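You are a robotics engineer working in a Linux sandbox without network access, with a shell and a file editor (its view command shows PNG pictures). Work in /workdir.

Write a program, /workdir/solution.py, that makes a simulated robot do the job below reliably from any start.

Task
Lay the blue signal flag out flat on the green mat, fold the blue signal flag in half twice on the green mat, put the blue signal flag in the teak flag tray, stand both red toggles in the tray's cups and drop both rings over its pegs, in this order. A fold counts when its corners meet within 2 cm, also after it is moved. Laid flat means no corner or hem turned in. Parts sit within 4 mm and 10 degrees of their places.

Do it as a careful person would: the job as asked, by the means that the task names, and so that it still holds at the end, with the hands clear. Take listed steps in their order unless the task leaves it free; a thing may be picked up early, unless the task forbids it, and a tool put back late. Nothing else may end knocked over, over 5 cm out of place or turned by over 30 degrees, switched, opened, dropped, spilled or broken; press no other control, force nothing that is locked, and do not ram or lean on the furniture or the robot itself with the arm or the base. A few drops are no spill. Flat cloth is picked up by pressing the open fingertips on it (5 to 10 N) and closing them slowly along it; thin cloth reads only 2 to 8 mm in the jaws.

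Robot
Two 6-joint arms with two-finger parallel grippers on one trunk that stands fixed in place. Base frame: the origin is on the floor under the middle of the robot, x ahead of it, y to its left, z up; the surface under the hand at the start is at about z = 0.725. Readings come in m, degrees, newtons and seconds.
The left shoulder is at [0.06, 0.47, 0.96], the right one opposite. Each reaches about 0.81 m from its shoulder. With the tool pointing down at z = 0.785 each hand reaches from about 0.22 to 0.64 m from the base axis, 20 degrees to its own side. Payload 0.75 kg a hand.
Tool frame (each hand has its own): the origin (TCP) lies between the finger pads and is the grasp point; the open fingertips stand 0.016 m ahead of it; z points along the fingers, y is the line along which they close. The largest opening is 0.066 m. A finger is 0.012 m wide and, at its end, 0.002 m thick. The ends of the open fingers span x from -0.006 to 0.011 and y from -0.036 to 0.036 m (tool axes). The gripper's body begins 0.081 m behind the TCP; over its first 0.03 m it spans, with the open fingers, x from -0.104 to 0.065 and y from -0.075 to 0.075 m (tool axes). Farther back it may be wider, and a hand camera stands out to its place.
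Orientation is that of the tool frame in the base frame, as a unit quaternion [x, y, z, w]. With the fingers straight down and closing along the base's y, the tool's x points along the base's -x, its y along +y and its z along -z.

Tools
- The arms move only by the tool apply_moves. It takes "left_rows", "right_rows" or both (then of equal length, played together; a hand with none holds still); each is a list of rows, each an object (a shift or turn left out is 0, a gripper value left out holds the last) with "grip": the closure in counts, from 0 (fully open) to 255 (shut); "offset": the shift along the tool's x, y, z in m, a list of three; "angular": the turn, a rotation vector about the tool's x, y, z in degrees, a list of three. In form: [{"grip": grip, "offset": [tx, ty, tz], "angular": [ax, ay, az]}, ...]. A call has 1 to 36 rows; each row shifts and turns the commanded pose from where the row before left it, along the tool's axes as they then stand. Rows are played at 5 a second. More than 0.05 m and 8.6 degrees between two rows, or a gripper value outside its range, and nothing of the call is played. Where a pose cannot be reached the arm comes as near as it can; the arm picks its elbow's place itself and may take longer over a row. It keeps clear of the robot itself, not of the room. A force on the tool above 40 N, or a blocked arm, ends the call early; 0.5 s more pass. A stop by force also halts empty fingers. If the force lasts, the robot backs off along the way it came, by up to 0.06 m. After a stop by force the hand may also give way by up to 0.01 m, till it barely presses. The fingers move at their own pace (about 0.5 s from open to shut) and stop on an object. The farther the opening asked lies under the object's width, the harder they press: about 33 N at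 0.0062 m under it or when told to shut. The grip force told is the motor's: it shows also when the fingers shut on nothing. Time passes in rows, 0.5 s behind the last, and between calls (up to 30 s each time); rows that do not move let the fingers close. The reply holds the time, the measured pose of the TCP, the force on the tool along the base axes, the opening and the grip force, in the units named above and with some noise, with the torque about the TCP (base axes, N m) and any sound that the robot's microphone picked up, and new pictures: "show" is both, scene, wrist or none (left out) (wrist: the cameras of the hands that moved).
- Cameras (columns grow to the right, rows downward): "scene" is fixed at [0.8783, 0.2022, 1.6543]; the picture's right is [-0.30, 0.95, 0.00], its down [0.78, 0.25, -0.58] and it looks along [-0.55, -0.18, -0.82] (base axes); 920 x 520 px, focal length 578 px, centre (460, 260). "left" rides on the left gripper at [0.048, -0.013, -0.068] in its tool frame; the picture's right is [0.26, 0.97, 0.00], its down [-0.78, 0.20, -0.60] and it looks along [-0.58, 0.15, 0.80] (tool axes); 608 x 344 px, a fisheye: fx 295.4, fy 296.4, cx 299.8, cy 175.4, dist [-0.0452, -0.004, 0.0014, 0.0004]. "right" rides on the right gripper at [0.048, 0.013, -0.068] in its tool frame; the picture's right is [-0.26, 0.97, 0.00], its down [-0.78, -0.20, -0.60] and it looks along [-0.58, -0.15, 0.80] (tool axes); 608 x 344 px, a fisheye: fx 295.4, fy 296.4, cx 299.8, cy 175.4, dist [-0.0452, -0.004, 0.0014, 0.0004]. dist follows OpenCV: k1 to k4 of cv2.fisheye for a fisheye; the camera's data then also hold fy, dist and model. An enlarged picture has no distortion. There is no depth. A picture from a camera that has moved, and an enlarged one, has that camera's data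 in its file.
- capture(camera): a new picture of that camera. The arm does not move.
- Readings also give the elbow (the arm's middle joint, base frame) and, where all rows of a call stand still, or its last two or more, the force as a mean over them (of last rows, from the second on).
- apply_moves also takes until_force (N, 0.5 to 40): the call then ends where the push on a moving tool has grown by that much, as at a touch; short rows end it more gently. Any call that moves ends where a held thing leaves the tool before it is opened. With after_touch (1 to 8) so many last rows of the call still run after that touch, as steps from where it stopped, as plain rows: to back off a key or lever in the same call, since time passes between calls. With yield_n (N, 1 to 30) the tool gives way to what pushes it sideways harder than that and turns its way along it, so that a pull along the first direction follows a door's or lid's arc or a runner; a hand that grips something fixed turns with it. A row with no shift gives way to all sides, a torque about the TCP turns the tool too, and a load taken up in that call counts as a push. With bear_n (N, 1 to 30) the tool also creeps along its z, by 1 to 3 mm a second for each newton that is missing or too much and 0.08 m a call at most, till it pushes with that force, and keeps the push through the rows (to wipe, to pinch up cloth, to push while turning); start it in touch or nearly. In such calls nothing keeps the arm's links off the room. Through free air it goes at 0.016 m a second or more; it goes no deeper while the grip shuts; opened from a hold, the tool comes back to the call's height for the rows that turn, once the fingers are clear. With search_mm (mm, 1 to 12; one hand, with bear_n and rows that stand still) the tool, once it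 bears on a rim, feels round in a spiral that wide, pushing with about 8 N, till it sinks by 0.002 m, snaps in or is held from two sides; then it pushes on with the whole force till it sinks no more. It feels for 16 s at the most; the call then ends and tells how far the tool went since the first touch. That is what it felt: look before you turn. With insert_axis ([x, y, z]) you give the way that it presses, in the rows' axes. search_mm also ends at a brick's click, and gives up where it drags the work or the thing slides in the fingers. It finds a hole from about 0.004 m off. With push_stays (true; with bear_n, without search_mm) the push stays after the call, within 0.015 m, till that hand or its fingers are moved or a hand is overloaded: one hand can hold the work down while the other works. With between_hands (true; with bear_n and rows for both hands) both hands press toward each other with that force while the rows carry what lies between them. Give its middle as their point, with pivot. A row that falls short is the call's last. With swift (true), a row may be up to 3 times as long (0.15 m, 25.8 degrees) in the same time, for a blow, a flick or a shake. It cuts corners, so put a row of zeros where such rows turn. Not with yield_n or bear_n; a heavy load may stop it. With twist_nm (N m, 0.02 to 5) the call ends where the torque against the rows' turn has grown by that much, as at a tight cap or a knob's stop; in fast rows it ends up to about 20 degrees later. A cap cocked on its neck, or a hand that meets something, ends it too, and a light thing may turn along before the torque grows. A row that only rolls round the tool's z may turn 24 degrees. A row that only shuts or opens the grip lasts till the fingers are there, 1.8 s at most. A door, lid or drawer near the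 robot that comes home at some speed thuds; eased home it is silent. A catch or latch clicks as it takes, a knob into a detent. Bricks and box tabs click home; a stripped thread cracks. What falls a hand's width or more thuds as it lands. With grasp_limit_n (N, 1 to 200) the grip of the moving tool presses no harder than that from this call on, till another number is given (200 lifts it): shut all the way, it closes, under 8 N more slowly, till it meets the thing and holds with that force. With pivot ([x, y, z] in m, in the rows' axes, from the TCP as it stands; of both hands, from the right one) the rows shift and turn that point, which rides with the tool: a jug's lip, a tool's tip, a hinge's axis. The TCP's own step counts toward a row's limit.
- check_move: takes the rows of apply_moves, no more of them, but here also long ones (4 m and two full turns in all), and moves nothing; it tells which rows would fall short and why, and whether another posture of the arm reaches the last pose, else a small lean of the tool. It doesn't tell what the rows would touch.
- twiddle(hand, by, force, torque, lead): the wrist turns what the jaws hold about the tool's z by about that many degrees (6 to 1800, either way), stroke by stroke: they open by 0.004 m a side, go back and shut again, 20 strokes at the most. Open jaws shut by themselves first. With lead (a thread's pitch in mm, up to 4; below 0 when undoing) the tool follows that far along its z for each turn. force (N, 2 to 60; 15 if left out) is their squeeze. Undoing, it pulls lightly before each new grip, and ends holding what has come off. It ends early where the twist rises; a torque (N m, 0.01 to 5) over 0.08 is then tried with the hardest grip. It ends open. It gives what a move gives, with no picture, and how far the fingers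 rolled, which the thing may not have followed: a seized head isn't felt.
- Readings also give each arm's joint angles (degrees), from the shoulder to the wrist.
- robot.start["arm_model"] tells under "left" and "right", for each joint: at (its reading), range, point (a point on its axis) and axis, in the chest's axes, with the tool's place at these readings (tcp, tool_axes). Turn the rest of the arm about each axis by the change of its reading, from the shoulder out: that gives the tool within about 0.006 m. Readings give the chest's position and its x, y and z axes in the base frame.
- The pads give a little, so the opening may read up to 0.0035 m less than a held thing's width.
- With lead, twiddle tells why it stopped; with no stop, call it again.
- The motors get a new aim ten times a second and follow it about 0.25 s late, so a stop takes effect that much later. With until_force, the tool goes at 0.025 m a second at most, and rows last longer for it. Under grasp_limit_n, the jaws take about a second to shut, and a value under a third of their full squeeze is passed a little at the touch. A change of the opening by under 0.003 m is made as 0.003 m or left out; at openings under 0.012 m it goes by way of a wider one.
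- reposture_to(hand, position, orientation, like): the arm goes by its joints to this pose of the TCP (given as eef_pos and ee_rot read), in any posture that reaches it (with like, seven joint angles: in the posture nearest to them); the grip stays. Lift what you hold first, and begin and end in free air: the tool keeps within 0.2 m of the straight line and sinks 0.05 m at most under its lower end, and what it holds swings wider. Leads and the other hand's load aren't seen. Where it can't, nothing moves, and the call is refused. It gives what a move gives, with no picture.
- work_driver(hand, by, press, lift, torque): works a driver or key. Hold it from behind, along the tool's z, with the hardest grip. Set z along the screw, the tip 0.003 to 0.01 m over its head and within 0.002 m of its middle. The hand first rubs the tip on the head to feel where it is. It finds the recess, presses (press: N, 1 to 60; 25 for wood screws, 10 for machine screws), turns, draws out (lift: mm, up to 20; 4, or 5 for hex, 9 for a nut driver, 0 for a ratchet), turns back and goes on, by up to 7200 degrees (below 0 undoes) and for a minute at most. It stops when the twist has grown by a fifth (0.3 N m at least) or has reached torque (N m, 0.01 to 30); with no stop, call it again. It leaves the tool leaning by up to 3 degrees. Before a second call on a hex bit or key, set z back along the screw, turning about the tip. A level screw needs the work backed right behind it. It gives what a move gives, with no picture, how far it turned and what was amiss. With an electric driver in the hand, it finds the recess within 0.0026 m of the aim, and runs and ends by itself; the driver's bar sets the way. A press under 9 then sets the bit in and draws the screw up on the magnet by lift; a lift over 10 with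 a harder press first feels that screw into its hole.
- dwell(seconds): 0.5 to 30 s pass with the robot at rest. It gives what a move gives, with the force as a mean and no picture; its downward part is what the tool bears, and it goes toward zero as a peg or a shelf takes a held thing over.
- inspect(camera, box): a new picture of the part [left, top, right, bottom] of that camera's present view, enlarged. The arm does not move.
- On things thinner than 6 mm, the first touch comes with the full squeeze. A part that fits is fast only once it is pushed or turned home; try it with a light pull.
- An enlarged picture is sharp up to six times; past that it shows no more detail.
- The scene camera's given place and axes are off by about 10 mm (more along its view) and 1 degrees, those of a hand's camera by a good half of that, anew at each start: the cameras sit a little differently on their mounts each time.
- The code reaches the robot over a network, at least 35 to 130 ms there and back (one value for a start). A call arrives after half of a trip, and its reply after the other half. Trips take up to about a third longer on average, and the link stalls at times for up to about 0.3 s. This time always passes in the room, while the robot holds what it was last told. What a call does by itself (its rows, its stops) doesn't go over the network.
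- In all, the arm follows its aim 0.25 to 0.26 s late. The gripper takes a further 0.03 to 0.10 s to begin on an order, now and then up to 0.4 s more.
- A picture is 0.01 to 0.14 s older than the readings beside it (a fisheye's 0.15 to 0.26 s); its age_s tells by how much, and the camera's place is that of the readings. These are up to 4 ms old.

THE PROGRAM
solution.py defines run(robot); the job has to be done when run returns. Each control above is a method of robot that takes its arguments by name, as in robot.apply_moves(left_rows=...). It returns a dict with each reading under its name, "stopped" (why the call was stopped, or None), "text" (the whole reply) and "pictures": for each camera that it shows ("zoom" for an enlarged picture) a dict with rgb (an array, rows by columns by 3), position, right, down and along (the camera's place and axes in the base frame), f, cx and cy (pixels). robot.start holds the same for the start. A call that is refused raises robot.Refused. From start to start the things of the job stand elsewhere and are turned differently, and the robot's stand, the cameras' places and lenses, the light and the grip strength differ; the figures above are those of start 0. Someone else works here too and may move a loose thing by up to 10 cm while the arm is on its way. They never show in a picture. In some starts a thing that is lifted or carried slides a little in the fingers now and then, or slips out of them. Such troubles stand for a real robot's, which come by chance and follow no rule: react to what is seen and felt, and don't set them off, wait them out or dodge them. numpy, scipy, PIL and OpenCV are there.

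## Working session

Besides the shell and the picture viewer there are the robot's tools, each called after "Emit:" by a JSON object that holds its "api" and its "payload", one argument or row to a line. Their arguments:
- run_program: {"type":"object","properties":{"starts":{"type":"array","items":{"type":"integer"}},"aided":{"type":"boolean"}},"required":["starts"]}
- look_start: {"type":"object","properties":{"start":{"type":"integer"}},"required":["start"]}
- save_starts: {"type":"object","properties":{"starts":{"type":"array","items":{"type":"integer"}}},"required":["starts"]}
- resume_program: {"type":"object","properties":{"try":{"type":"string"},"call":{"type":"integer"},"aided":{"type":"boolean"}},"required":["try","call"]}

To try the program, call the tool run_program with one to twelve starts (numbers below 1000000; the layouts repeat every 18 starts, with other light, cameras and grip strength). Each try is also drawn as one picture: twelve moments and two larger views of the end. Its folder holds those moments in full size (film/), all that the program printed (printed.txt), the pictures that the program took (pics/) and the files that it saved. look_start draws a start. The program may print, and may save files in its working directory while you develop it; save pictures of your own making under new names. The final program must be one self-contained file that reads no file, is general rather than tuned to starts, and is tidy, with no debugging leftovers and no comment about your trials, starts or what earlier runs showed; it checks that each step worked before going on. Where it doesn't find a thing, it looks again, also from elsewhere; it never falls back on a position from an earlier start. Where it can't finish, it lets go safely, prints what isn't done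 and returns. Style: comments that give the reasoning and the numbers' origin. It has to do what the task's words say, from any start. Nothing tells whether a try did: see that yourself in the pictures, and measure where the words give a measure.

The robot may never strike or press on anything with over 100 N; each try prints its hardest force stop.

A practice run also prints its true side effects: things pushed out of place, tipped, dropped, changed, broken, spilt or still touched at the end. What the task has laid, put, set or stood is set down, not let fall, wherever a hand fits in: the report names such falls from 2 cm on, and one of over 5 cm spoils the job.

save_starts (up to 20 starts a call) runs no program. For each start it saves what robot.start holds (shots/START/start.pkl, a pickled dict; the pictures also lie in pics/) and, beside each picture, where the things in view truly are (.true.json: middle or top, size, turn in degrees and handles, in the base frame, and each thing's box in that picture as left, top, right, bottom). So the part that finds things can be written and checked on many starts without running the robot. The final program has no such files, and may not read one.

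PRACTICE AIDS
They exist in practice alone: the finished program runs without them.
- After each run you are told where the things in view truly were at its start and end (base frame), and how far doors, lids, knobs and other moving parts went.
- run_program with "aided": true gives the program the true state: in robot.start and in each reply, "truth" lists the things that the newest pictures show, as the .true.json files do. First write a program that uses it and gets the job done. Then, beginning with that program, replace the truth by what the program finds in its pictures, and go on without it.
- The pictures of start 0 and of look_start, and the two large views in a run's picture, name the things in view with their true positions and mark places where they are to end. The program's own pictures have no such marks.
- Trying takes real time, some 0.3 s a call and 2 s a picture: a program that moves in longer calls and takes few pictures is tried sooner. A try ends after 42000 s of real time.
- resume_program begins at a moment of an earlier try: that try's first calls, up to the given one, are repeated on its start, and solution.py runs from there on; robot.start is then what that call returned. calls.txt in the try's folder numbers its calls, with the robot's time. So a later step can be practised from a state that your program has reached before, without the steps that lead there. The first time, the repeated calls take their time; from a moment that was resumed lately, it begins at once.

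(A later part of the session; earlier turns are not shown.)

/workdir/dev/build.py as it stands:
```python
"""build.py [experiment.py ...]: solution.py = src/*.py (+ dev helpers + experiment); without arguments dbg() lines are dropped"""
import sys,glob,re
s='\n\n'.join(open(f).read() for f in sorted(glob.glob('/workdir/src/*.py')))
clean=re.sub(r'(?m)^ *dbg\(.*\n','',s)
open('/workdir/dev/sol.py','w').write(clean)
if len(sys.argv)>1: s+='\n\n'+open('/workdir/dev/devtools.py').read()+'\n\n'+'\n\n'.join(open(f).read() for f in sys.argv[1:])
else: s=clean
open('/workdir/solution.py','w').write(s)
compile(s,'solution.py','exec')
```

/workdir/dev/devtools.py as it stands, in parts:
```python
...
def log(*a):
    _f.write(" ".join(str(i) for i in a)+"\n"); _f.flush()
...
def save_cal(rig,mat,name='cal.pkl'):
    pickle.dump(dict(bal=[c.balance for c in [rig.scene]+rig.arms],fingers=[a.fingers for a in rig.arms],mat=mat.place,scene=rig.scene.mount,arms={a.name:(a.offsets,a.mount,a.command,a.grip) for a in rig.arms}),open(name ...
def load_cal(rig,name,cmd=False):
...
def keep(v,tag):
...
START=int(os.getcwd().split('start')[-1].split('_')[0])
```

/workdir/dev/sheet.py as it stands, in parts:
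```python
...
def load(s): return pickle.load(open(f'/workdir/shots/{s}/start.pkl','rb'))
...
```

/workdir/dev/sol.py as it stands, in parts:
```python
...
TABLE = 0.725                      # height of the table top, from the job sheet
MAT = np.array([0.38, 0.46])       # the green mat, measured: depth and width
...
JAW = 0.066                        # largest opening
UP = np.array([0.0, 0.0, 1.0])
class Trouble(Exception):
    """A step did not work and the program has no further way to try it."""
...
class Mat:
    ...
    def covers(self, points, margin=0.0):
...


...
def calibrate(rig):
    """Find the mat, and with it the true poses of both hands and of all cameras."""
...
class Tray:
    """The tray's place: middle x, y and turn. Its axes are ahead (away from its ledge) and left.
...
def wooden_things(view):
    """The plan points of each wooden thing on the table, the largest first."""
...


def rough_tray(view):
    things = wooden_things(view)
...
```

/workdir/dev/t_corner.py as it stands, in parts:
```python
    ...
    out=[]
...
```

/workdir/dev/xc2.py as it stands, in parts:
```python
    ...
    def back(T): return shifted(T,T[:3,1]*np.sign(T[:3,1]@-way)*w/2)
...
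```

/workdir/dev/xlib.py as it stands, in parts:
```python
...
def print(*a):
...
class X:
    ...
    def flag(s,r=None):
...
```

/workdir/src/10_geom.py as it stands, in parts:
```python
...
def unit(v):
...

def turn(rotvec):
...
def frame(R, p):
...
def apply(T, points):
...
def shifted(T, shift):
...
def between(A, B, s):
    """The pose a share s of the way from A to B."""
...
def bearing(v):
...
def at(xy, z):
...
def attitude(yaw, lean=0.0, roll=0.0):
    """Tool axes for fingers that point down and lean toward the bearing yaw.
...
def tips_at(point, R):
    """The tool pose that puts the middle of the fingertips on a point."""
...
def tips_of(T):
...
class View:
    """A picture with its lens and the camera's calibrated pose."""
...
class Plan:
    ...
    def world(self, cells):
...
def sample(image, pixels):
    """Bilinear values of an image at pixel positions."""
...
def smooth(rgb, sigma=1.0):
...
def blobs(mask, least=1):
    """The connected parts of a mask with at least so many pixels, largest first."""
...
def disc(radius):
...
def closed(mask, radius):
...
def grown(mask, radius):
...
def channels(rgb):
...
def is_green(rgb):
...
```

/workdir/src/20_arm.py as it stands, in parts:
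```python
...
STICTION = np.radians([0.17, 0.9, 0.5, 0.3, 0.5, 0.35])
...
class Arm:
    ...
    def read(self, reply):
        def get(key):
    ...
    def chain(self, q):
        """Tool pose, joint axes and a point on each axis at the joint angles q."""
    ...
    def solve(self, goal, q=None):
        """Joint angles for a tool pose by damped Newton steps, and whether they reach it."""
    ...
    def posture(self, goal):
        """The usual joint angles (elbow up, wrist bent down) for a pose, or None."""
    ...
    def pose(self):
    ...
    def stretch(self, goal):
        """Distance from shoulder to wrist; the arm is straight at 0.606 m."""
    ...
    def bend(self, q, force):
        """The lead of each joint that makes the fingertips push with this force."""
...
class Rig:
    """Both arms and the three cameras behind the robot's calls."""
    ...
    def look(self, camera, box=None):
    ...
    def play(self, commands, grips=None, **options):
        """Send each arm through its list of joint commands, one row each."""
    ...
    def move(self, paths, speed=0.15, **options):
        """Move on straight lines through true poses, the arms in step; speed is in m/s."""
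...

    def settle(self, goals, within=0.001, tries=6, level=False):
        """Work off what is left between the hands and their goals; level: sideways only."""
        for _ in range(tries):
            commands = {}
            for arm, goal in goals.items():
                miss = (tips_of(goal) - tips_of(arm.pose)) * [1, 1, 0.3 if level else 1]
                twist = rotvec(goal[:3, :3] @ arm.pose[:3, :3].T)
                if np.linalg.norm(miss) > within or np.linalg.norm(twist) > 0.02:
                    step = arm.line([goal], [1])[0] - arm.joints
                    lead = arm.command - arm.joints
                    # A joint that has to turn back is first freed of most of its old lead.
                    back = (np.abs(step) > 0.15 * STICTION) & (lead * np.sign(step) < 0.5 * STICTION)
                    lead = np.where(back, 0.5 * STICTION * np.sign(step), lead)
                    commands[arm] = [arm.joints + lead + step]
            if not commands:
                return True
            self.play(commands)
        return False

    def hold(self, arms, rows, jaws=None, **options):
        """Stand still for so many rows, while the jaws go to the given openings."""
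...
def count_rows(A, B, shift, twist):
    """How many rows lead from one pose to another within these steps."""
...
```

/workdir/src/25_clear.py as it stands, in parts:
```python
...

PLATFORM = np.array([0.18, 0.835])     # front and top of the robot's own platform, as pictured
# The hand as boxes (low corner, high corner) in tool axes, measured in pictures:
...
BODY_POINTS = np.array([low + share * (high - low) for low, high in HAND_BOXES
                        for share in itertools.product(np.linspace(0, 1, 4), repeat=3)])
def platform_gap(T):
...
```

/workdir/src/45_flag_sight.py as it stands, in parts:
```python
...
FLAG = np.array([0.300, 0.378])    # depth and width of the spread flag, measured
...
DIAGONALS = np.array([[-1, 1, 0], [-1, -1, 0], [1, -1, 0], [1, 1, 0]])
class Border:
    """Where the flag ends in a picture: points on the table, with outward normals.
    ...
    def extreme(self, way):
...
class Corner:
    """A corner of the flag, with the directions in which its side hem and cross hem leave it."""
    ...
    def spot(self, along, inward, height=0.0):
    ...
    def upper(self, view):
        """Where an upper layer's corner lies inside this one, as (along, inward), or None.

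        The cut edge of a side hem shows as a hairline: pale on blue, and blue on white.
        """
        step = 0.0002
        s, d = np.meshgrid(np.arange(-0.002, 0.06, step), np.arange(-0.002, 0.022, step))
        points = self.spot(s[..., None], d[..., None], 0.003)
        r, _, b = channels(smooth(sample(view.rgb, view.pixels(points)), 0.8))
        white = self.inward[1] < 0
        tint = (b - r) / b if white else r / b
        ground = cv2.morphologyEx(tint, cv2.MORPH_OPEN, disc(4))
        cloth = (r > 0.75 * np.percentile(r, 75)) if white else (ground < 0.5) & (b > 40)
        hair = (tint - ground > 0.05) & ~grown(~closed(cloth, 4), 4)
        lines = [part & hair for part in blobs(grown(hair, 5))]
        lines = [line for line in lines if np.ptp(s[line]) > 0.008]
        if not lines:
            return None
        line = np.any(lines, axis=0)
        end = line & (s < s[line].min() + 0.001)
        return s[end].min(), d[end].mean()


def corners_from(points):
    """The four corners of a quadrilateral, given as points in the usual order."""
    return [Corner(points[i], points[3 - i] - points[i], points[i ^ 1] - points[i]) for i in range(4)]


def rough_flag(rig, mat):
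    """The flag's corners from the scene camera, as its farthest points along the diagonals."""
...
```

View /workdir/dev/m.png

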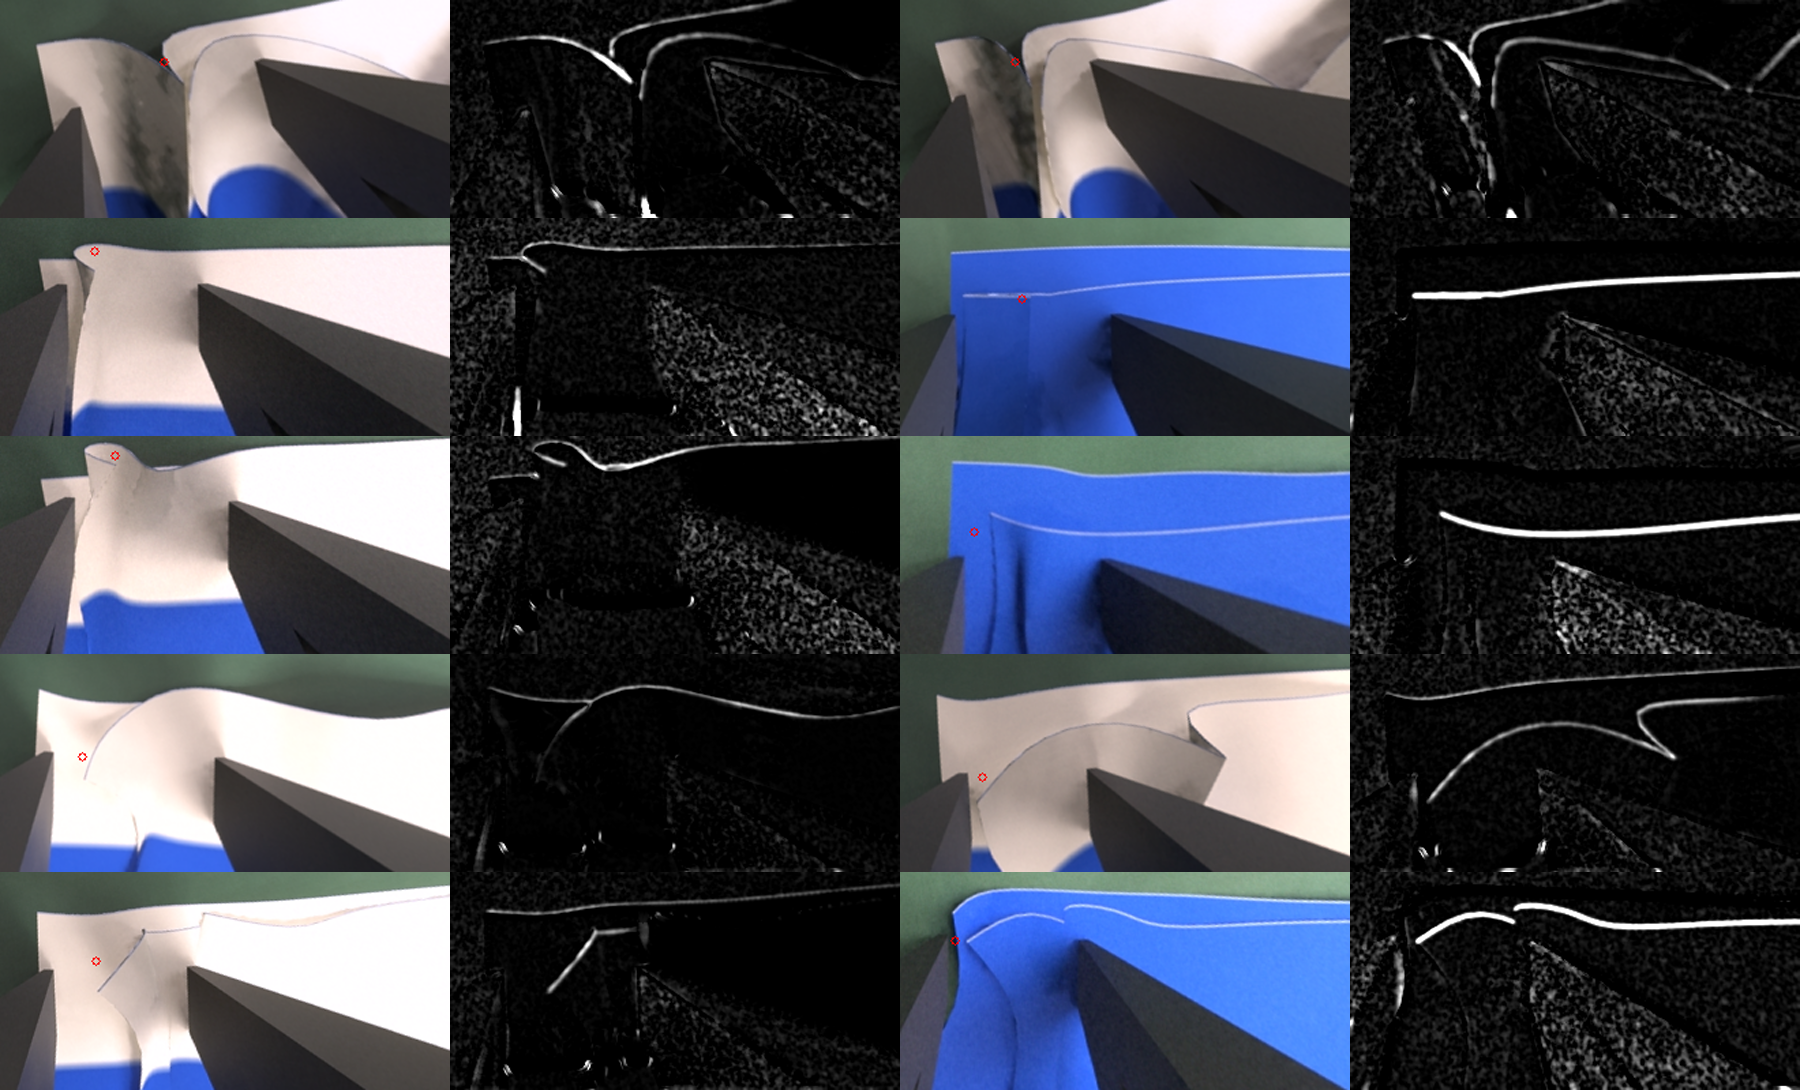

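```bash
cd /workdir && python3 - <<'E'
p='/workdir/src/45_flag_sight.py'; s=open(p).read()
a=s.index("        step = 0.0002\n"); b=s.index("def corners_from")
s=s[:a]+'''        s, d = np.meshgrid(np.arange(-0.004, 0.06, 0.0002), np.arange(-0.004, 0.022, 0.0002))
        points = self.spot(s[..., None], d[..., None], 0.003)
        rgb = smooth(sample(view.rgb, view.pixels(points)), 0.8)
        r, g, b = channels(rgb)
        white = self.inward[1] < 0
        tint = (b - r) / b if white else r / b
        ground = cv2.morphologyEx(tint, cv2.MORPH_OPEN, disc(4))
        if white:
            cloth = (ground < 0.15) & ~is_green(rgb) & (g > 0.5 * np.percentile(g, 90))
        else:
            cloth = (ground < 0.5) & (b > 0.5 * np.percentile(b, 90))
        hair = (tint - ground > 0.045) & ~grown(~closed(cloth, 3), 4)
        lines = [part & hair for part in blobs(grown(hair, 3))]
        lines = [line for line in lines if np.hypot(np.ptp(s[line]), np.ptp(d[line])) > 0.007]
        if not lines:
            return None
        line = np.any(lines, axis=0)
        end = line & (s < s[line].min() + 0.001)
        return np.array([s[end].min(), d[end].mean()])


'''+s[b:]
open(p,'w').write(s)

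p='/workdir/src/20_arm.py'; s=open(p).read()
s=s.replace('''    def settle(self, goals, within''','''    def travel(self, goals, height=0.08, **options):
        """Go up till all of each hand is so far above the table, across, and down to the goals."""
        def raised(T):
            lowest = min(apply(T, BODY_POINTS)[:, 2].min(), tips_of(T)[2] - 0.033 * abs(T[2, 1]))
            return shifted(T, UP * max(0.0, TABLE + height - lowest))
        ways = {arm: [arm.pose, raised(arm.pose), raised(goal), goal] for arm, goal in goals.items()}
        postures = {arm: arm.posture(way[2]) for arm, way in ways.items()}
        if any(q is None for q in postures.values()):
            raise Trouble("a place is out of reach")
        tracks = {arm: [arm.joints] for arm in goals}
        for leg in range(3):
            count = max(count_rows(way[leg], way[leg + 1], 0.046, 0.135) for way in ways.values())
            if all(np.allclose(way[leg], way[leg + 1], atol=0.004) for way in ways.values()) and leg != 1:
                continue
            for arm, way in ways.items():
                q = first = tracks[arm][-1] + arm.offsets
                for share in np.arange(1, count + 1) / count:
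                    T = between(way[leg], way[leg + 1], share)
                    if leg == 1:
                        # The joints choose the way round, so that none of them meets its stop.
                        q = first + share * (postures[arm] - first)
                        T[:3, :3] = arm.chain(q)[0][:3, :3]
                    q = arm.solve(T, q)[0]
                    tracks[arm].append(q - arm.offsets)
        return self.run({arm: track[1:] for arm, track in tracks.items()}, **options)

    def peer(self, goals, height=0.08, **options):
        """Travel to these poses and return what each hand's camera sees there."""
        # The pictures are up to 0.26 s old, so the hands rest a moment first.
        reply = self.travel(goals, height, rest=2, show="wrist", **options)
        return {arm: View(reply["pictures"][arm.name], arm, arm.joints) for arm in goals}

    def close_up(self, camera, view, points):
        """An enlarged picture round these points; view is the camera's present whole picture."""
        pixels, size = view.pixels(np.array(points)), np.array(view.rgb.shape[1::-1])
        low, high = np.clip(pixels.min(0), 0, size - 50), np.clip(pixels.max(0), 50, size)
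        return self.look(camera, np.r_[low, np.maximum(high, low + 50)])

    def settle(self, goals, within''')
open(p,'w').write(s)
E
cat > src/40_touch.py <<'E'
# ---------------------------------------------------------------- handling cloth

def lifted(poses, height):
    return {arm: shifted(T, UP * height) for arm, T in poses.items()}


def tilted(R, way, degrees):
    """Tool axes turned so that the top of the hand leans the given way."""
    return turn(np.cross(UP, way) * np.radians(degrees)) @ R


def rolled(T, angle):
    """The pose with the line between its fingertips so many radians off level."""
    axis = unit(np.cross(T[:3, 1], UP))
    return tips_at(tips_of(T), turn(axis * (angle - np.arcsin(T[2, 1]))) @ T[:3, :3])


def resting(T):
    """The pose raised so that the lowest edge of leaning fingertips is where their middle was."""
    return shifted(T, -UP * min(x * T[2, 0] for x in (-0.0035, 0.0085)))


def press(rig, goals, force, openings, within=0.002, clear=0.014):
    """Set the fingertips down on their goals, aiming from so far above, and bear on them."""
    goals = {arm: resting(T) for arm, T in goals.items()}
    rig.move(lifted(goals, clear + 0.02), 0.2, jaws=openings)
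    rig.move(lifted(goals, clear), 0.06, free=False)
    rig.settle(lifted(goals, clear), within, tries=2, level=True)
    rig.move(lifted(goals, 0.0005), 0.04, free=False)
    bear(rig, list(goals), force)


def bear(rig, arms, force):
    """Push straight down until each hand feels this force."""
    asked = {arm: force for arm in arms}
    for _ in range(4):
        rig.run({arm: [arm.joints] * 2 for arm in arms}, rest=1,
                push={arm: -UP * f for arm, f in asked.items()})
        # On the way down the joints' friction adds about 2 N to the reading.
        felt = {arm: arm.force[2] - 2.0 for arm in arms}
        if all(-0.2 < f / force - 1 < 0.7 for f in felt.values()):
            return
        asked = {arm: np.clip(asked[arm] + 0.5 * (force - felt[arm]), 0.6 * force, 1.6 * force)
                 for arm in arms}


def let_up(rig, arms):
    """Take the push off first, so that the fingertips rise without plucking at the cloth."""
    rig.run({arm: [arm.joints] * 2 for arm in arms}, push={arm: -UP for arm in arms})
    rig.move({arm: [shifted(arm.pose, UP * h) for h in (0.004, 0.008, 0.035)] for arm in arms}, 0.1)


def levelling(arm, slope):
    """The command that gives the line between the fingertips this slope, by the wrist alone."""
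    T, axes, _ = arm.chain(arm.joints + arm.offsets)
    step = np.linalg.solve(axes[3:].T, (slope - np.arcsin(T[2, 1])) * unit(np.cross(T[:3, 1], UP)))
    lead = step + STICTION[3:] * np.clip(step / 0.003, -1, 1)
    return np.r_[arm.command[:3], (arm.joints + arm.bend(arm.joints, arm.push))[3:] + lead]


def stroke(rig, goals, force, stages, within=0.002, clear=0.014):
    """Bear on the cloth with both fingertips and slide them through stages of openings.

    Half a degree of slope would lift one fingertip off the cloth, so it is
    corrected between the stages. Each stage lists the openings of its rows.
    """
    slopes = {arm: np.arcsin(T[2, 1]) for arm, T in goals.items()}
    press(rig, goals, force, {arm: stages[arm][0][0] for arm in goals}, within, clear)
    for stage in zip(*(stages[arm] for arm in goals)):
        for _ in range(3):
            reply = rig.play({arm: [levelling(arm, slopes[arm])] * len(stage[0]) for arm in goals},
                             {arm: 255 * (1 - np.array(w) / JAW) for arm, w in zip(goals, stage)})
            dbg('stroke', rig, goals, slopes)
            if not reply["stopped"]:
                break
            # Cloth that creeps under the pads can read as a slip, which ends the call and the push.
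            for arm in goals:
                arm.push = np.zeros(3)
            stage = [w[-1:] for w in stage]
            bear(rig, list(goals), force)


def dipped(T, way, dip, opening):
    """The pose with the fingertip on the given side lower than the other one by dip."""
    return rolled(T, -dip / opening * np.sign(T[:3, 1] @ way))


def drag(rig, goals, force, speed=0.05):
    """Slide the bearing fingertips to new places; the cloth goes with them."""
    ways = {arm: (tips_of(T) - tips_of(arm.pose)) * [1, 1, 0] for arm, T in goals.items()}
    # The cloth's friction on the mat is about half of the push.
    push = {arm: force * (0.5 * d / (np.linalg.norm(d) + 0.004) - UP) for arm, d in ways.items()}
    rig.move({arm: tips_at(at(tips_of(T), tips_of(arm.pose)[2]), T[:3, :3])
              for arm, T in goals.items()}, speed, push=push)


def lay_down(rig, poses, way, sweep):
    """Let go of a hem that was carried this way, and brush it on so that it falls forward."""
    opening = 0.012
    # The front finger stays where it is; the one behind steps back.
    poses = {arm: shifted(T, -T[:3, 1] * np.sign(T[:3, 1] @ way) * opening / 2)
             for arm, T in poses.items()}
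    rig.move(poses, 0.04, jaws={arm: opening for arm in poses}, rest=1)
    dbg('state', rig, 'open', list(poses))
    paths = {}
    for arm, T in poses.items():
        tilt = np.degrees(np.arcsin(T[:3, 2] @ -way))
        for upright in (0.7 * tilt, tilt, tilt + 10, tilt + 20):
            end = tips_at(at(tips_of(T) + way * sweep, TABLE + 0.014), tilted(T[:3, :3], way, -upright))
            if platform_gap(end) > 0.012 and arm.stretch(end) < REACH:
                break
        paths[arm] = [end, shifted(end, UP * 0.04)]
    rig.move(paths, 0.06)
E
sed -i 's/^PLATFORM = /REACH = 0.588                          # the longest stretch of an arm that still leaves it nimble\nPLATFORM = /' src/25_clear.py
cat > src/50_tray.py <<'E'
# ---------------------------------------------------------------- moving the tray

def resting_place(arm):
    """Out of the other hand's way and out of the scene camera's view of the mat."""
    return tips_at([0.29, arm.side * 0.36, TABLE + 0.16], attitude(0, 0))


def lookout(arm, target, distance, yaw, lean=0.0):
    """The pose from which the hand camera sees the target just clear of the fingertips."""
    R = attitude(yaw, lean)
    sight = unit([-0.30, arm.side * 0.12, 0.95])
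    return frame(R, target - R @ (sight * distance + [0.048, -arm.side * 0.013, -0.068]))


class TrayKeeper:
    """Knows where the tray is, slides it aside for the work and brings it back afterwards."""

    def __init__(self, rig):
        self.rig, self.tray = rig, None
        self.moved = np.zeros(3)       # by the robot; what others do to it is theirs to answer for

    def find(self, closely=True):
        """Look for the tray afresh, and refine what the scene camera shows by the right hand's."""
        rig, arm = self.rig, self.rig.right
        scene = rig.look(rig.scene)
        tray = rough_tray(scene) or self.tray
        if tray is None or closely:
            places = [(0.4, -0.33), (0.4, -0.45)] if tray is None else [tray.world([-0.03, 0, 0])] * 2
            for place, yaw in zip(places, (0, 60)):
                view = rig.peer({arm: lookout(arm, at(place, TABLE), 0.3, yaw, -5)}, jaws={arm: JAW})[arm]
                dbg('keep', rig, 'tray', view)
                guess = tray or rough_tray(view)
                found = guess and (guess.seen([scene, view]) or guess.seen([view]))
                if found:
                    break
            else:
                raise Trouble("the tray is not to be found")
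            tray = found
        self.tray = tray
        dbg('tray', rig, tray)
        return tray

    def slide(self, change):
        """Take the tray by its right wall and change its place (x, y, turn) by so much."""
        rig, arm = self.rig, self.rig.right
        for _ in range(3):
            before = self.tray
            grasps = [tips_at(tray.world([0.02, -0.122, 0.016]), attitude(tray.yaw))
                      for tray in (before, Tray(before.place + change))]
            rig.travel({arm: shifted(grasps[0], UP * 0.03)}, jaws={arm: 0.03})
            rig.move({arm: grasps[0]}, 0.06)
            rig.hold([arm], 3, jaws={arm: 0})
            dbg('arm', rig, 'wall', arm)
            # The wall is 6 mm thick.
            if arm.width > 0.002:
                rig.move({arm: grasps[1]}, 0.07)
            dbg('arm', rig, 'slid', arm)
            rig.hold([arm], 2, jaws={arm: 0.024})
            self.tray = Tray(before.place + change)
            done = self.find().place - before.place
            self.moved, change = self.moved + done, change - done
            if np.linalg.norm(change[:2]) < 0.018 and abs(change[2]) < np.radians(12):
                return
        raise Trouble("the tray does not slide as it should")

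    def make_room(self, near, right):
        """Clear the flag's place, given by its near and right hems, and the way to the pegs."""
        corners = self.tray.world(Tray.BODY)
        rim = np.linspace(corners[:, None], corners[None], 12).reshape(-1, 3)
        # Beside the near corners the tilted right hand needs 75 mm, elsewhere 30 mm do.
        gaps = np.where(rim[:, 0] < near + 0.13, 0.075, 0.03)
        aside = min(0.0, np.min(right - gaps - rim[:, 1]))
        # Over a peg the hand camera has to stay 25 mm clear of the robot's platform.
        sockets = self.tray.world(np.vstack([Tray.CUPS, Tray.PEGS]))
        ahead = max(0.0, PLATFORM[0] + 0.088 - sockets[:, 0].min())
        if np.hypot(ahead, aside) > 0.008:
            self.slide(np.array([ahead, aside - 0.005 * (aside < 0), 0.0]))

    def put_back(self):
        if np.linalg.norm(self.moved[:2]) > 0.025 or abs(self.moved[2]) > np.radians(15):
            self.find()
            self.slide(-self.moved)
E
cat > src/60_flag.py <<'E'
# ---------------------------------------------------------------- spreading and folding

AHEAD, LEFT = np.array([1.0, 0.0, 0.0]), np.array([0.0, 1.0, 0.0])
BITE = 0.028        # the inner finger starts so far inside a hem that it scoops up
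EDGE = 0.016        # and so far from the side hem, so that it holds the corner too
SCOOP_LEAN = 8
TUNE = dict(short=0.018, height=0.015, dip=0.0003, fast=False, pull=0.002, lead=0.011, carry=0.055, tilt2=20)


def choose_places(rig, mat):
    """Where to spread the flag and where to fold it, each as (near hem, middle line).

    It is spread wholly on the mat. For the folds it may have to lie a little off it,
    so that both hands reach its far corners and the left hand its right end.
    """
    things = wooden_things(rig.look(rig.scene))
    board = [part[:, 1].min() for part in things if part[:, 1].min() > mat.place[1]]
    clutter = min(board, default=mat.place[1] + MAT[1] / 2) - 0.012

    def costs(near, middle):
        hands = [(arm, tips_at([near + 0.29, middle + arm.side * 0.173, TABLE],
                               attitude(-arm.side * 90, SCOOP_LEAN))) for arm in rig.arms]
        hands.append((rig.left, tips_at([near + 0.06, middle - 0.149, TABLE], attitude(90, -36))))
        strain = max(0.0, max(arm.stretch(T) for arm, T in hands) - REACH + 0.006)
        off = np.abs([near + FLAG[0] / 2, middle] - mat.place[:2])
        overhang = np.maximum(off - (MAT - FLAG) / 2 + 0.005, 0).sum()
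        crowding = max(0.0, middle + FLAG[1] / 2 - clutter)
        liking = 0.01 * abs(near - 0.27) + 0.01 * abs(middle - mat.place[1] - 0.015)
        return 20 * crowding + liking + 10 * overhang + strain, 20 * crowding + liking + overhang + 10 * strain

    places = list(itertools.product(np.arange(0.255, 0.33, 0.005), mat.place[1] + np.arange(-0.08, 0.08, 0.005)))
    return [np.array(places[i]) for i in np.argmin([costs(*place) for place in places], axis=0)]


def view_sides(rig, corners):
    """Each hand's picture of its side of the flag."""
    hems = {rig.left: (corners[0], corners[3]), rig.right: (corners[1], corners[2])}
    return rig.peer({arm: lookout(arm, (a.spot(0, 0.02) + b.spot(0, 0.02)) / 2, 0.24, bearing(a.inward))
                     for arm, (a, b) in hems.items()}, jaws={arm: JAW for arm in hems})


def survey(rig, mat, corners):
    """Look at the flag from both sides: its outermost points, and its corners if it lies flat."""
    views = view_sides(rig, corners)
    dbg('keep', rig, 'sides', *views.values())
    middle = np.mean([c.point for c in corners], axis=0)
    borders = {arm: Border(view, middle + LEFT * arm.side * 0.13, np.array([0.24, 0.16]), 0.001, mat)
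               for arm, view in views.items()}
    sides = [rig.left, rig.right, rig.right, rig.left]
    tips = [borders[arm].extreme(way) for arm, way in zip(sides, DIAGONALS)]
    if any(tip is None for tip in tips):
        return None, False
    outer = corners_from(tips)
    # Off the mat the white strip is not told from the table, hence the wide search.
    exact = [corner.seen(views[arm], 0.04, (0.14, 0.08)) for corner, arm in zip(outer, sides)]
    dbg('corners', rig, 'outer', outer)
    dbg('corners', rig, 'exact', exact)
    if any(corner is None for corner in exact):
        return outer, False
    p = np.array([corner.point for corner in exact])
    lengths = np.linalg.norm(p - np.roll(p, 1, 0), axis=1)
    # A corner that is turned in would leave a gap; one that only curls up moves 12 mm at most.
    whole = all(np.linalg.norm(tip - corner) < 0.016 or not mat.covers(corner, 0.006)
                for tip, corner in zip(tips, p))
    if whole and np.abs(lengths - np.tile(FLAG, 2)).max() < 0.014:
        return exact, True
    return outer, False


def spread(rig, corners, place, station):
    """Press on both side hems, so far from the near corners, and draw them apart to the place."""
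    force, goals, ends = 6.0, {}, {}
    # On the left the finger has to stay on the white strip, clear of the pleats.
    for arm, corner, inset in zip(rig.arms, corners, (0.012, 0.02)):
        corner.inward = -arm.side * np.cross(UP, corner.along)
        goals[arm] = tips_at(corner.spot(station, inset), attitude(bearing(corner.inward), 10))
    rig.travel(lifted(goals, 0.05), 0.05)
    press(rig, goals, force, {arm: JAW for arm in goals}, 0.004, 0.008)
    for arm, corner in zip(rig.arms, corners):
        inset = (tips_of(arm.pose) - corner.point) @ corner.inward
        # The hands run on by about 6 mm, which takes the cloth just taut.
        y = place[1] + arm.side * (FLAG[1] / 2 - 0.006 - inset)
        ends[arm] = tips_at([place[0] + 0.004 + station, y, TABLE], attitude(-arm.side * 90, 10))
    drag(rig, ends, force)
    let_up(rig, rig.arms)
    return corners_from([at(place + [FLAG[0] / 2, 0] + way[:2] * FLAG / 2, TABLE) for way in DIAGONALS])


def lay_flat(rig, mat, place, corners=None):
    """Bring the flag to lie flat at the place, and return its corners."""
    for station in (0.135, 0.15, 0.2, 0.1, None):
        flat = False
        if corners:
            corners, flat = survey(rig, mat, corners)
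        if not corners:
            corners = rough_flag(rig, mat)
            if corners:
                corners, flat = survey(rig, mat, corners)
        dbg('state', rig, f'flat={flat}', [])
        if not corners:
            rig.travel({arm: resting_place(arm) for arm in rig.arms})
            continue
        middle = np.mean([corner.point for corner in corners], axis=0)[:2]
        skew = bearing(corners[0].point - corners[1].point) - 90
        if flat and np.abs(middle - place - [FLAG[0] / 2, 0]).max() < 0.016 and abs(skew) < 3:
            return corners
        if station:
            corners = spread(rig, corners, place, station)
    raise Trouble("the flag does not lie flat")


def scoop(rig, corners, bite):
    """Take up the cross hem at these corners.

    The inner finger slides the cloth against the outer one, which stands on the mat.
    """
    opening = bite + 0.008
    goals = {arm: dipped(tips_at(c.spot(bite - opening / 2, EDGE), attitude(bearing(c.inward), SCOOP_LEAN)),
                         -c.along, TUNE['dip'], opening) for arm, c in corners.items()}
    stages = [[opening], [opening - 0.006], [opening - 0.012]]
    stages += [[opening - 0.026, 0, 0]] if TUNE['fast'] else [[opening - 0.019], [0, 0]]
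    stroke(rig, goals, 10.0, {arm: stages for arm in goals}, 0.0015)


def take_far_corners(rig, corners):
    """Get each far corner into its hand; returns how far inside its side hem each hand holds."""
    wanted, insets = {rig.left: corners[3], rig.right: corners[2]}, {}
    for attempt in range(4):
        views = rig.peer({arm: tips_at(c.spot(0.01, EDGE + 0.01, 0.06), attitude(bearing(c.inward), SCOOP_LEAN))
                          for arm, c in wanted.items()}, 0.05, jaws={arm: JAW for arm in wanted})
        dbg('keep', rig, 'far', *views.values())
        seen = {arm: c.seen(views[arm], lengths=(0.1, 0.07)) for arm, c in wanted.items()}
        dbg('corners', rig, 'far', [None, None, seen.get(rig.right), seen.get(rig.left)])
        if None in seen.values():
            if not insets:
                return None
            seen = wanted
        scoop(rig, seen, BITE + 0.002 * attempt)
        dbg('state', rig, '1shut', rig.arms)
        for arm, corner in seen.items():
            if arm.width > 0.0004:
                insets[arm] = (tips_of(arm.pose) - corner.point) @ corner.inward
        wanted = {arm: corner for arm, corner in seen.items() if arm not in insets}
        if not wanted:
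            return insets
        rig.hold(list(wanted), 2, jaws={arm: 0.012 for arm in wanted})
        let_up(rig, list(wanted))
    raise Trouble("a far corner of the flag does not come up")


def fold_forward(rig, insets):
    """Carry the held far hem over onto the near one; returns the near corners."""
    arms = rig.arms
    tips = {arm: tips_of(arm.pose) for arm in arms}
    across = unit((tips[rig.left] - tips[rig.right]) * [1, 1, 0])
    ahead = np.cross(across, UP)
    span = np.linalg.norm(tips[rig.left] - tips[rig.right]) + TUNE['pull']
    near = {arm: Corner(tips[arm] - ahead * (FLAG[0] - BITE) + arm.side * across * insets[arm],
                        ahead, -arm.side * across) for arm in arms}

    def hands(distance, height, tilt):
        """Both hands so far from the near hem and parallel to it, their tops leaning toward it."""
        spots = [near[arm].spot(0, insets[arm]) for arm in arms]
        way = unit(spots[0] - spots[1])
        middle = np.mean(spots, axis=0) + np.cross(way, UP) * distance + UP * height
        return {arm: tips_at(middle + arm.side * way * span / 2,
                             tilted(attitude(bearing(-arm.side * way), SCOOP_LEAN), np.cross(UP, way), tilt))
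                for arm in arms}

    def arc(degrees):
        # The arc is flattened on both slopes, so that the hanging cloth never pulls at the rest.
        angle = np.radians(degrees)
        radius = (0.142 - BITE) * (1 - 0.13 * abs(np.sin(2 * angle)))
        return hands(0.140 - radius * np.sin(angle), radius * np.cos(angle) + 0.008,
                     25 * np.clip((degrees + 45) / 90, 0, 1))

    first = hands(FLAG[0] - BITE - 0.012, 0.04, 0)
    for poses, within in (([first, arc(-45), arc(-20), arc(0), arc(25)], 0.03), ([arc(50), arc(66)], 0.012)):
        reply = rig.move({arm: [p[arm] for p in poses] for arm in arms}, 0.1, rest=1, show="wrist")
        dbg('state', rig, '1arc', arms)
        if min(arm.width for arm in arms) < 0.0003:
            raise Trouble("the flag slipped from a hand during the first fold")
        for arm in arms:
            view = View(reply["pictures"][arm.name], arm, arm.joints)
            dbg('keep', rig, '1arc', view)
            near[arm] = near[arm].seen(view, within, (0.06, 0.05)) or near[arm]
        dbg('corners', rig, 'near', list(near.values()))
    for tilt in range(25, -10, -3):
        end = hands(TUNE['short'], TUNE['height'], tilt)
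        if min(map(platform_gap, end.values())) > 0.018:
            break
    rig.move(end, 0.05)
    rig.settle(end, 0.002, 1)
    dbg('state', rig, '1laid', arms)
    lay_down(rig, end, -near[rig.left].along, BITE + 0.007)
    dbg('state', rig, '1free', arms)
    return near


def view_layers(rig, corners):
    """Measure these corners of the doubled flag; returns them, and where the upper ones lie inside."""
    views = rig.peer({arm: tips_at(c.spot(0.015, 0.0, 0.062), attitude(bearing(c.inward), 12))
                      for arm, c in corners.items()}, 0.05, jaws={arm: JAW for arm in corners})
    seen, gaps = {}, {}
    for arm, corner in corners.items():
        seen[arm] = corner = corner.seen(views[arm], lengths=(0.08, 0.07))
        dbg('keep', rig, 'layers', views[arm])
        if corner is None:
            return None, None
        zoom = rig.close_up(arm, views[arm], [corner.spot(s, d) for s in (-0.01, 0.06) for d in (-0.01, 0.03)])
        dbg('keep', rig, 'layersz', zoom)
        gaps[arm] = corner.upper(zoom)
        dbg('upper', rig, arm, corner, gaps[arm])
    return seen, gaps


def even_hems(rig, corners):
    """Where the upper corner has fallen short, draw the two layers together between the fingertips."""
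    for attempt in range(3):
        corners, gaps = view_layers(rig, corners)
        if corners is None:
            raise Trouble("the corners of the first fold are not where they were laid")
        short = {arm: gap for arm, gap in gaps.items() if gap is not None and gap[0] > 0.009}
        if not short or attempt == 2:
            return corners, gaps
        goals, stages = {}, {}
        count = int(np.ceil(min(max(gap[0] for gap in short.values()), 0.03) / 0.009))
        for arm, gap in short.items():
            corner, opening = corners[arm], np.clip(gap[0] + 0.017, 0.03, 0.06)
            T = tips_at(corner.spot(0.002 + opening / 2, gap[1] + 0.010), attitude(bearing(corner.inward)))
            goals[arm] = dipped(T, -corner.along, 0.0005, opening)
            stages[arm] = [[opening - min(gap[0] - 0.002, 0.03) * i / count] for i in range(count + 1)]
        stroke(rig, goals, 8.0, stages, 0.0015, 0.018)
        let_up(rig, list(goals))
        dbg('state', rig, 'micro', list(goals))


def take_right_end(rig, corner, gap):
    """Get both layers of the right end between the right hand's fingers, by their faces.

    The left hand raises a ruck close to the end, and the right one slides a finger into it.
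    """
    left, right = rig.arms
    corner.along = -np.cross(UP, corner.inward)
    # The nearer finger has to stand on both layers.
    middle = np.clip(gap[0], 0, 0.015) + 0.007 + JAW / 2
    R, opening = tilted(attitude(bearing(corner.along)), corner.inward, -35), 0.04

    def finger_at(inward, height, width):
        """The pose with the lower fingertip at this place in front of the ruck or in it."""
        upward = R[:, 1] * np.sign(R[2, 1])
        return tips_at(corner.spot(middle, inward, height) + upward * width / 2 - 0.0025 * R[:, 0], R)

    ruck = tips_at(corner.spot(middle, 0.04 + np.clip(gap[1], 0, 0.006)), attitude(bearing(corner.inward), -36))
    rig.travel({left: shifted(ruck, UP * 0.05 + corner.inward * 0.02), right: finger_at(-0.03, 0.04, opening)},
               0.06, jaws={left: JAW, right: opening})
    stroke(rig, {left: ruck}, 8.0, {left: [[JAW], [0.058], [0.04]]}, clear=0.012)
    dbg('state', rig, '2ruck', rig.arms)
    rig.move({right: finger_at(-0.012, 0.004, opening)}, 0.08)
    rig.settle({right: finger_at(-0.012, 0.004, opening)}, 0.001, 3)
    dbg('zoom', rig, '2before', right)
    rig.move({right: finger_at(0.015, 0.004, opening)}, 0.04)
    dbg('state', rig, '2in', [right])
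    rig.move({right: finger_at(0.019, 0.005, 0)}, 0.02, jaws={right: 0}, rest=2)
    dbg('state', rig, '2shut', [right])
    dbg('zoom', rig, '2shut', right)
    rig.run({left: [left.joints] * 2}, push={left: -UP})
    rig.move({left: [shifted(left.pose, UP * up + corner.inward * away)
                     for up, away in ((0.006, 0), (0.03, 0.02), (0.12, 0.2))]}, 0.2)
    # One layer reads 0.8 mm.
    if right.width > 0.00125:
        return True
    rig.move({right: finger_at(0.015, 0.004, opening)}, 0.04, jaws={right: opening})
    rig.move({right: [finger_at(-0.012, 0.004, opening), finger_at(-0.03, 0.04, opening)]}, 0.06)
    return False


def fold_sideways(rig, mat, end):
    """Carry the held right end over onto the left end, whose near corner is given."""
    left, right = rig.arms
    half, radius = FLAG[1] / 2 - 0.012, 0.162
    # The right hand does not reach far to the left, so it first draws the flag toward itself,
    # as far as leaves the fold on the mat.
    meet = max(0.02, mat.place[1] - MAT[1] / 2 + half + 0.003)
    start = tips_of(right.pose)

    def hand(x, y, height, tilt):
        return tips_at([x, y, TABLE + height], tilted(attitude(0, 10), LEFT, tilt))

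    drawn = min(start[1] + 0.008, meet - 0.251) if end.point[1] > meet else start[1]
    path = [shifted(right.pose, UP * 0.04 + LEFT * 0.008), hand(start[0], start[1] + 0.01, 0.09, -20),
            hand(start[0], (start[1] + drawn) / 2, radius + 0.015, -10), hand(start[0], drawn, radius + 0.015, -10)]
    rig.move({right: path, left: [between(left.pose, shifted(left.pose, LEFT * 0.18), s) for s in (0.5, 1, 1, 1)]}, 0.1)
    dbg('state', rig, '2drag', [right])
    end = Corner([start[0] - 0.033, min(meet, end.point[1])], AHEAD, -LEFT)
    tilt = TUNE['tilt2']
    while tilt > -10 and right.stretch(hand(start[0], end.point[1] - 0.011, 0.016, tilt)) > REACH:
        tilt -= 2

    def arc(degrees):
        angle = np.radians(degrees)
        reach = radius * (1 - 0.13 * np.sin(2 * angle))
        return hand(end.point[0] + 0.027, end.point[1] - half + reach * np.sin(angle),
                    reach * np.cos(angle) + 0.012, tilt * min(1, degrees / 50))

    for stations, within in (((0, 25), 0.04), ((50, 70), 0.02)):
        reply = rig.move({right: [arc(d) for d in stations]}, 0.1, rest=1, show="wrist")
        dbg('state', rig, '2arc', [right])
        if right.width < 0.00125:
            raise Trouble("the flag slipped from the hand during the second fold")
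        view = View(reply["pictures"]["right"], right, right.joints)
        dbg('keep', rig, '2arc', view)
        end = end.seen(view, within, (0.06, 0.07)) or end
        dbg('corners', rig, 'end', [end])
    goal = {right: hand(end.point[0] + 0.025, end.point[1] - TUNE['lead'], 0.016, tilt)}
    dbg('zoom', rig, '2at70', right)
    rig.move(goal, 0.05)
    rig.settle(goal, 0.002, 2)
    dbg('state', rig, '2laid', [right])
    dbg('zoom', rig, '2laid', right)
    lay_down(rig, goal, LEFT, 0.029)
    dbg('state', rig, '2free', [right])
    return end


def stow(rig, keeper, end):
    """Pinch the folded flag at its second fold and draw it over the rim into the tray."""
    arm = rig.right
    middle = end.spot(0.075, 0.09)
    view = rig.peer({arm: lookout(arm, end.spot(0.04, 0.13), 0.24, 0)}, jaws={arm: JAW})[arm]
    dbg('keep', rig, 'bundle', view)
    border = Border(view, middle, 0.2, 0.001)
    # The fold is a roll whose outermost line lies about 20 mm above the mat.
    points = view.eye + (border.points - view.eye) * (1 - 0.02 / (view.eye[2] - TABLE))
    points = points[(np.abs(points[:, 0] - middle[0]) < 0.04) & (border.normals[:, 1] < -0.8)]
    points = points[points[:, 1] < middle[1]]
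    if len(points) < 10:
        raise Trouble("the folded flag is not where it was laid")
    edge = at((middle[0], np.percentile(points[:, 1], 20)), TABLE)
    dbg('log', 'edge', edge, end.point)
    opening = 0.044
    T = dipped(tips_at(edge + LEFT * (0.032 - opening / 2), attitude(0, 10)), -LEFT, 0.0007, opening)
    rig.travel({arm: shifted(T, UP * 0.07)}, 0.07, jaws={arm: opening})
    stroke(rig, {arm: T}, 5.0, {arm: [[opening], [0.032, 0.02, 0, 0, 0]]}, 0.003, 0.04)
    dbg('state', rig, '3shut', [arm])
    dbg('wrist', rig, '3shut', arm)
    if arm.width < 0.002:
        raise Trouble("the folded flag does not come up")
    tray, height = keeper.tray, TUNE['carry']

    def hand(left, height, tilt):
        point = tray.world(Tray.INSIDE * [1, 0, 0] + [0, left, height])
        return tips_at(point, tilted(attitude(tray.yaw, 10), -tray.pose[:3, 1], tilt))

    first = tips_at(tips_of(T) + UP * 0.04, tilted(T[:3, :3], -LEFT, 10))
    path = [first, hand(0.16, height, 25), hand(0.06, height, 20), hand(-0.073, 0.04, 5), hand(-0.073, 0.018, 5)]
    rig.move({arm: path}, 0.08)
    dbg('state', rig, '3in', [arm])
    rig.hold([arm], 2, jaws={arm: 0.03})
    view = rig.peer({arm: lookout(arm, tray.world([-0.03, 0, 0]), 0.28, tray.yaw, -5)}, jaws={arm: JAW})[arm]
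    dbg('keep', rig, 'stowed', view)
    dbg('state', rig, 'TRAY', [arm])


def do_flag(rig, mat, keeper):
    on_mat, for_folds = choose_places(rig, mat)
    dbg('log', 'places', on_mat, for_folds, mat.place)
    keeper.find()
    keeper.make_room(for_folds[0], min(on_mat[1], for_folds[1]) - FLAG[1] / 2)
    corners = lay_flat(rig, mat, on_mat)
    dbg('state', rig, 'FLAT', [])
    if np.abs(on_mat - for_folds).max() > 0.012:
        corners = lay_flat(rig, mat, for_folds, spread(rig, corners, for_folds, 0.15))
    insets = take_far_corners(rig, corners) or take_far_corners(rig, lay_flat(rig, mat, for_folds))
    if not insets:
        raise Trouble("the far corners of the flag are not to be seen")
    corners, gaps = even_hems(rig, fold_forward(rig, insets))
    dbg('state', rig, 'FOLD1', [])
    right = rig.right
    for attempt in range(3):
        if take_right_end(rig, corners[right], np.full(2, 0.005) if gaps[right] is None else gaps[right]):
            break
        seen, gaps = view_layers(rig, {right: corners[right]})
        if seen is None or attempt == 2:
            raise Trouble("the end of the doubled flag does not come up")
        corners.update(seen)
    end = fold_sideways(rig, mat, corners[rig.left])
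    dbg('fold2', rig, end)
    stow(rig, keeper, end)
E
cat >> dev/devtools.py <<'E'
VIEWS=[]; DEV=dict(off=np.zeros(2))
def pack(v): return dict(rgb=np.clip(v.rgb,0,255).astype(np.uint8),focal=v.focal,centre=v.centre,dist=v.dist,pose=v.pose,who=v.owner.name,tool=getattr(v.owner,'pose',None),width=getattr(v.owner,'width',None))
def mm(x): return (np.asarray(x)*1000).round().astype(int).tolist()
def truth(rig,name='blue signal flag'):
    if rig.reply.get('truth'): DEV['truth']=rig.reply['truth']
    return [t for t in DEV.get('truth',[]) if t['name']==name]
def true_corners(rig):
    f=truth(rig); return np.array(f[0]['own_corners'])+np.r_[DEV['off'],0] if f else None
def dbg(kind,*a):
    if kind=='log': return log('  ',*a)
    rig=a[0]; t=f"t{rig.reply['t']:.0f}"
    if kind=='state':
        C=true_corners(rig); s=''
        if C is not None:
            f=truth(rig)[0]; D=np.linalg.norm(C[:,None]-C,axis=2)*1000
            s=f"C {mm(C-UP*TABLE)} d03 {D[0,3]:.0f} d12 {D[1,2]:.0f} MAX {D.max():.0f} open {f['lies_open']} top {f['top_z']}".replace(', ',',')
        log(f"S {a[1]:8s}",t,*[f"{x.name[0]}{mm(tips_of(x.pose)-UP*TABLE)}w{x.width*1000:.1f}".replace(', ',',') for x in a[2]],s,(rig.reply['stopped'] or '')[:50])
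    elif kind=='stroke': log('     stroke',*[f"{x.name[0]} {np.degrees(np.arcsin(x.pose[2,1])-a[2][x]):.2f} z{(tips_of(x.pose)[2]-TABLE)*1000:.1f} F{x.force[2]:.0f} w{x.width*1000:.1f} |" for x in a[1]],(rig.reply['stopped'] or '')[:50])
    elif kind=='keep':
        truth(rig)
        for v in a[2:]: keep(v,a[1]+v.owner.name[0]); VIEWS.append((a[1],pack(v),DEV.get('truth'),DEV['off']))
    elif kind=='zoom': dbg('keep',rig,a[1],rig.look(a[2],(120,0,480,220)))
    elif kind=='wrist': dbg('keep',rig,a[1],rig.look(a[2]))
    elif kind=='corners':
        C=true_corners(rig)
        log('   V',a[1],*[None if c is None else mm((c.point-(0 if C is None else C[i]))[:2]) for i,c in enumerate(a[2])])
    elif kind=='upper':
        C=true_corners(rig); arm,c,g=a[1:]; i=0 if c.inward[1]<0 else 1
        log('   V upper',arm.name[0],None if g is None else mm(g),'' if C is None else f"true {mm([(C[3-i]-c.point)@c.along,(C[3-i]-c.point)@c.inward])} corner err {mm((c.point-C[i])[:2])}")
    elif kind=='tray':
        T=truth(rig,'teak flag tray'); log('   V tray',t,mm(a[1].place[:2]),round(a[1].yaw,1),'' if not T else f"err {mm(a[1].place[:2]-T[0]['centre'][:2]-DEV['off'])} {a[1].yaw-T[0]['yaw']-90:.1f}")
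    elif kind=='arm': x=a[2]; log(f"   A {a[1]:8s}",t,x.name[0],((tips_of(x.pose)-UP*TABLE)*1000).round(1),f"w{x.width*1000:.1f}",'F',x.force,(rig.reply['stopped'] or '')[:60],*a[3:])
    elif kind in globals(): globals()[kind](*a)
def begin(robot):
    """fresh start or resumed try"""
    path=f'/workdir/dev/cal/{START}.pkl'
    if robot.start['t']>1:
        s0=pickle.load(open('/workdir/shots/0/start.pkl','rb'))
        for k in ('arm_model','chest axes','chest position'): robot.start.setdefault(k,s0[k])
    rig=Rig(robot)
    if os.path.exists(path) and (robot.start['t']>1 or DEV.get('cached',True)):
        mat=load_cal(rig,path)
        for x in rig.arms: x.grip=255*(1-x.width/JAW)
    else:
        mat=calibrate(rig); save_cal(rig,mat)
    import json
    T=json.load(open(f'/workdir/shots/{START%18}/pics/000_scene.true.json'))['things']
    DEV['off']=mat.place[:2]-[t for t in T if t['name']=='green mat'][0]['top'][:2]
    return rig,mat
def guarded(f):
    def run(robot):
        try: f(robot)
        except Trouble as e: log('TROUBLE',e); print('TROUBLE',e)
        except Exception: log(traceback.format_exc()); print('CRASH')
        finally: pickle.dump(VIEWS,open('views.pkl','wb'))
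    return run
E
mkdir -p dev/cal; for s in $(seq 0 18 198); do cp runs/010_start$s/cal.pkl dev/cal/$s.pkl; done
cat > dev/y1.py <<'E'
def fold2(rig,end):
    R=rig.right
    v=rig.peer({R:tips_at(end.spot(0.012,0.015,0.062),attitude(0,12))},0.06,jaws={R:JAW})[R]; dbg('keep',rig,'2see',v)
    dbg('keep',rig,'2seez',rig.close_up(R,v,[end.spot(s,d) for s in(-.025,.05) for d in(-.025,.05)])); dbg('state',rig,'FOLD2',[])
@guarded
def run(robot):
    rig,mat=begin(robot)
    k=START//18%12 if START<216 else START%12
    TUNE.update(fast=k%2==1,short=[0.018,0.014,0.018][k%3],height=[0.015,0.015,0.02,0.02][k%4],carry=[0.055,0.09,0.13][k//4],tilt2=[20,20,10][k%3])
    log('mode',TUNE)
    keeper=TrayKeeper(rig)
    try: do_flag(rig,mat,keeper)
    except Trouble as e:
        log('TROUBLE',e); print('TROUBLE',e); rig.hold(rig.arms,2,jaws={a:JAW for a in rig.arms})
    rig.travel({a:resting_place(a) for a in rig.arms})
    keeper.put_back()
E
python3 dev/build.py dev/y1.py && python3 dev/t_corner.py | cut -c1-250
```

```text
0 1at66r [1, 2] | 1seel None | 1seer None | m1l None up [20, 11] true [21,18,1] | m1l None up [14, 4] true [18,18,1]
18 1at66r None | 1seel [2, 3] | 1seer [-2, 4] | m1l None up [23, 2] true [18,3,12] | m1l None up [15, 2] true [11,3,13]
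36 1at66r None | 1seel None | 1seer [1, 3] | m1r [0, -3] up [28, 15] true [10,30,28] | m1r [1, -2] up [-2, 22] true [5,21,1]
54 1at66r [-1, 3] | 1seel None | 1seer None
72 
90 
108 1at66r [-1, 3] | 1seel [-1, 0] | 1seer [2, 0] | m1l None up [10, 21] true [8,-1,6] | m1r None up [3, 5] true [12,6,1] | m1l None up None true [11,-3,1]
126 1at66r [2, 2] | 1seel None | 1seer [2, -1] | m1r [2, 0] up [6, 6] true [4,8,1] | m1l None up [2, 22] true [6,9,9]
144 1at66r None | 1seel [-3, 0] | 1seer [2, -1] | m1l None up [5, 15] true [6,12,7]
162 1at66r None | 1seel None | 1seer [2, 1] | m1l None up [13, 20] true [13,26,14] | m1l [11, 0] up [1, 16] true [-1,22,15]
180 
198 1at66r [0, 5] | 1seel [0, 0] | 1seer [2, 0] | m1l None up [8, 11] true [8,7,11] | m1r None up [4, 4] true [2,4,3]
```

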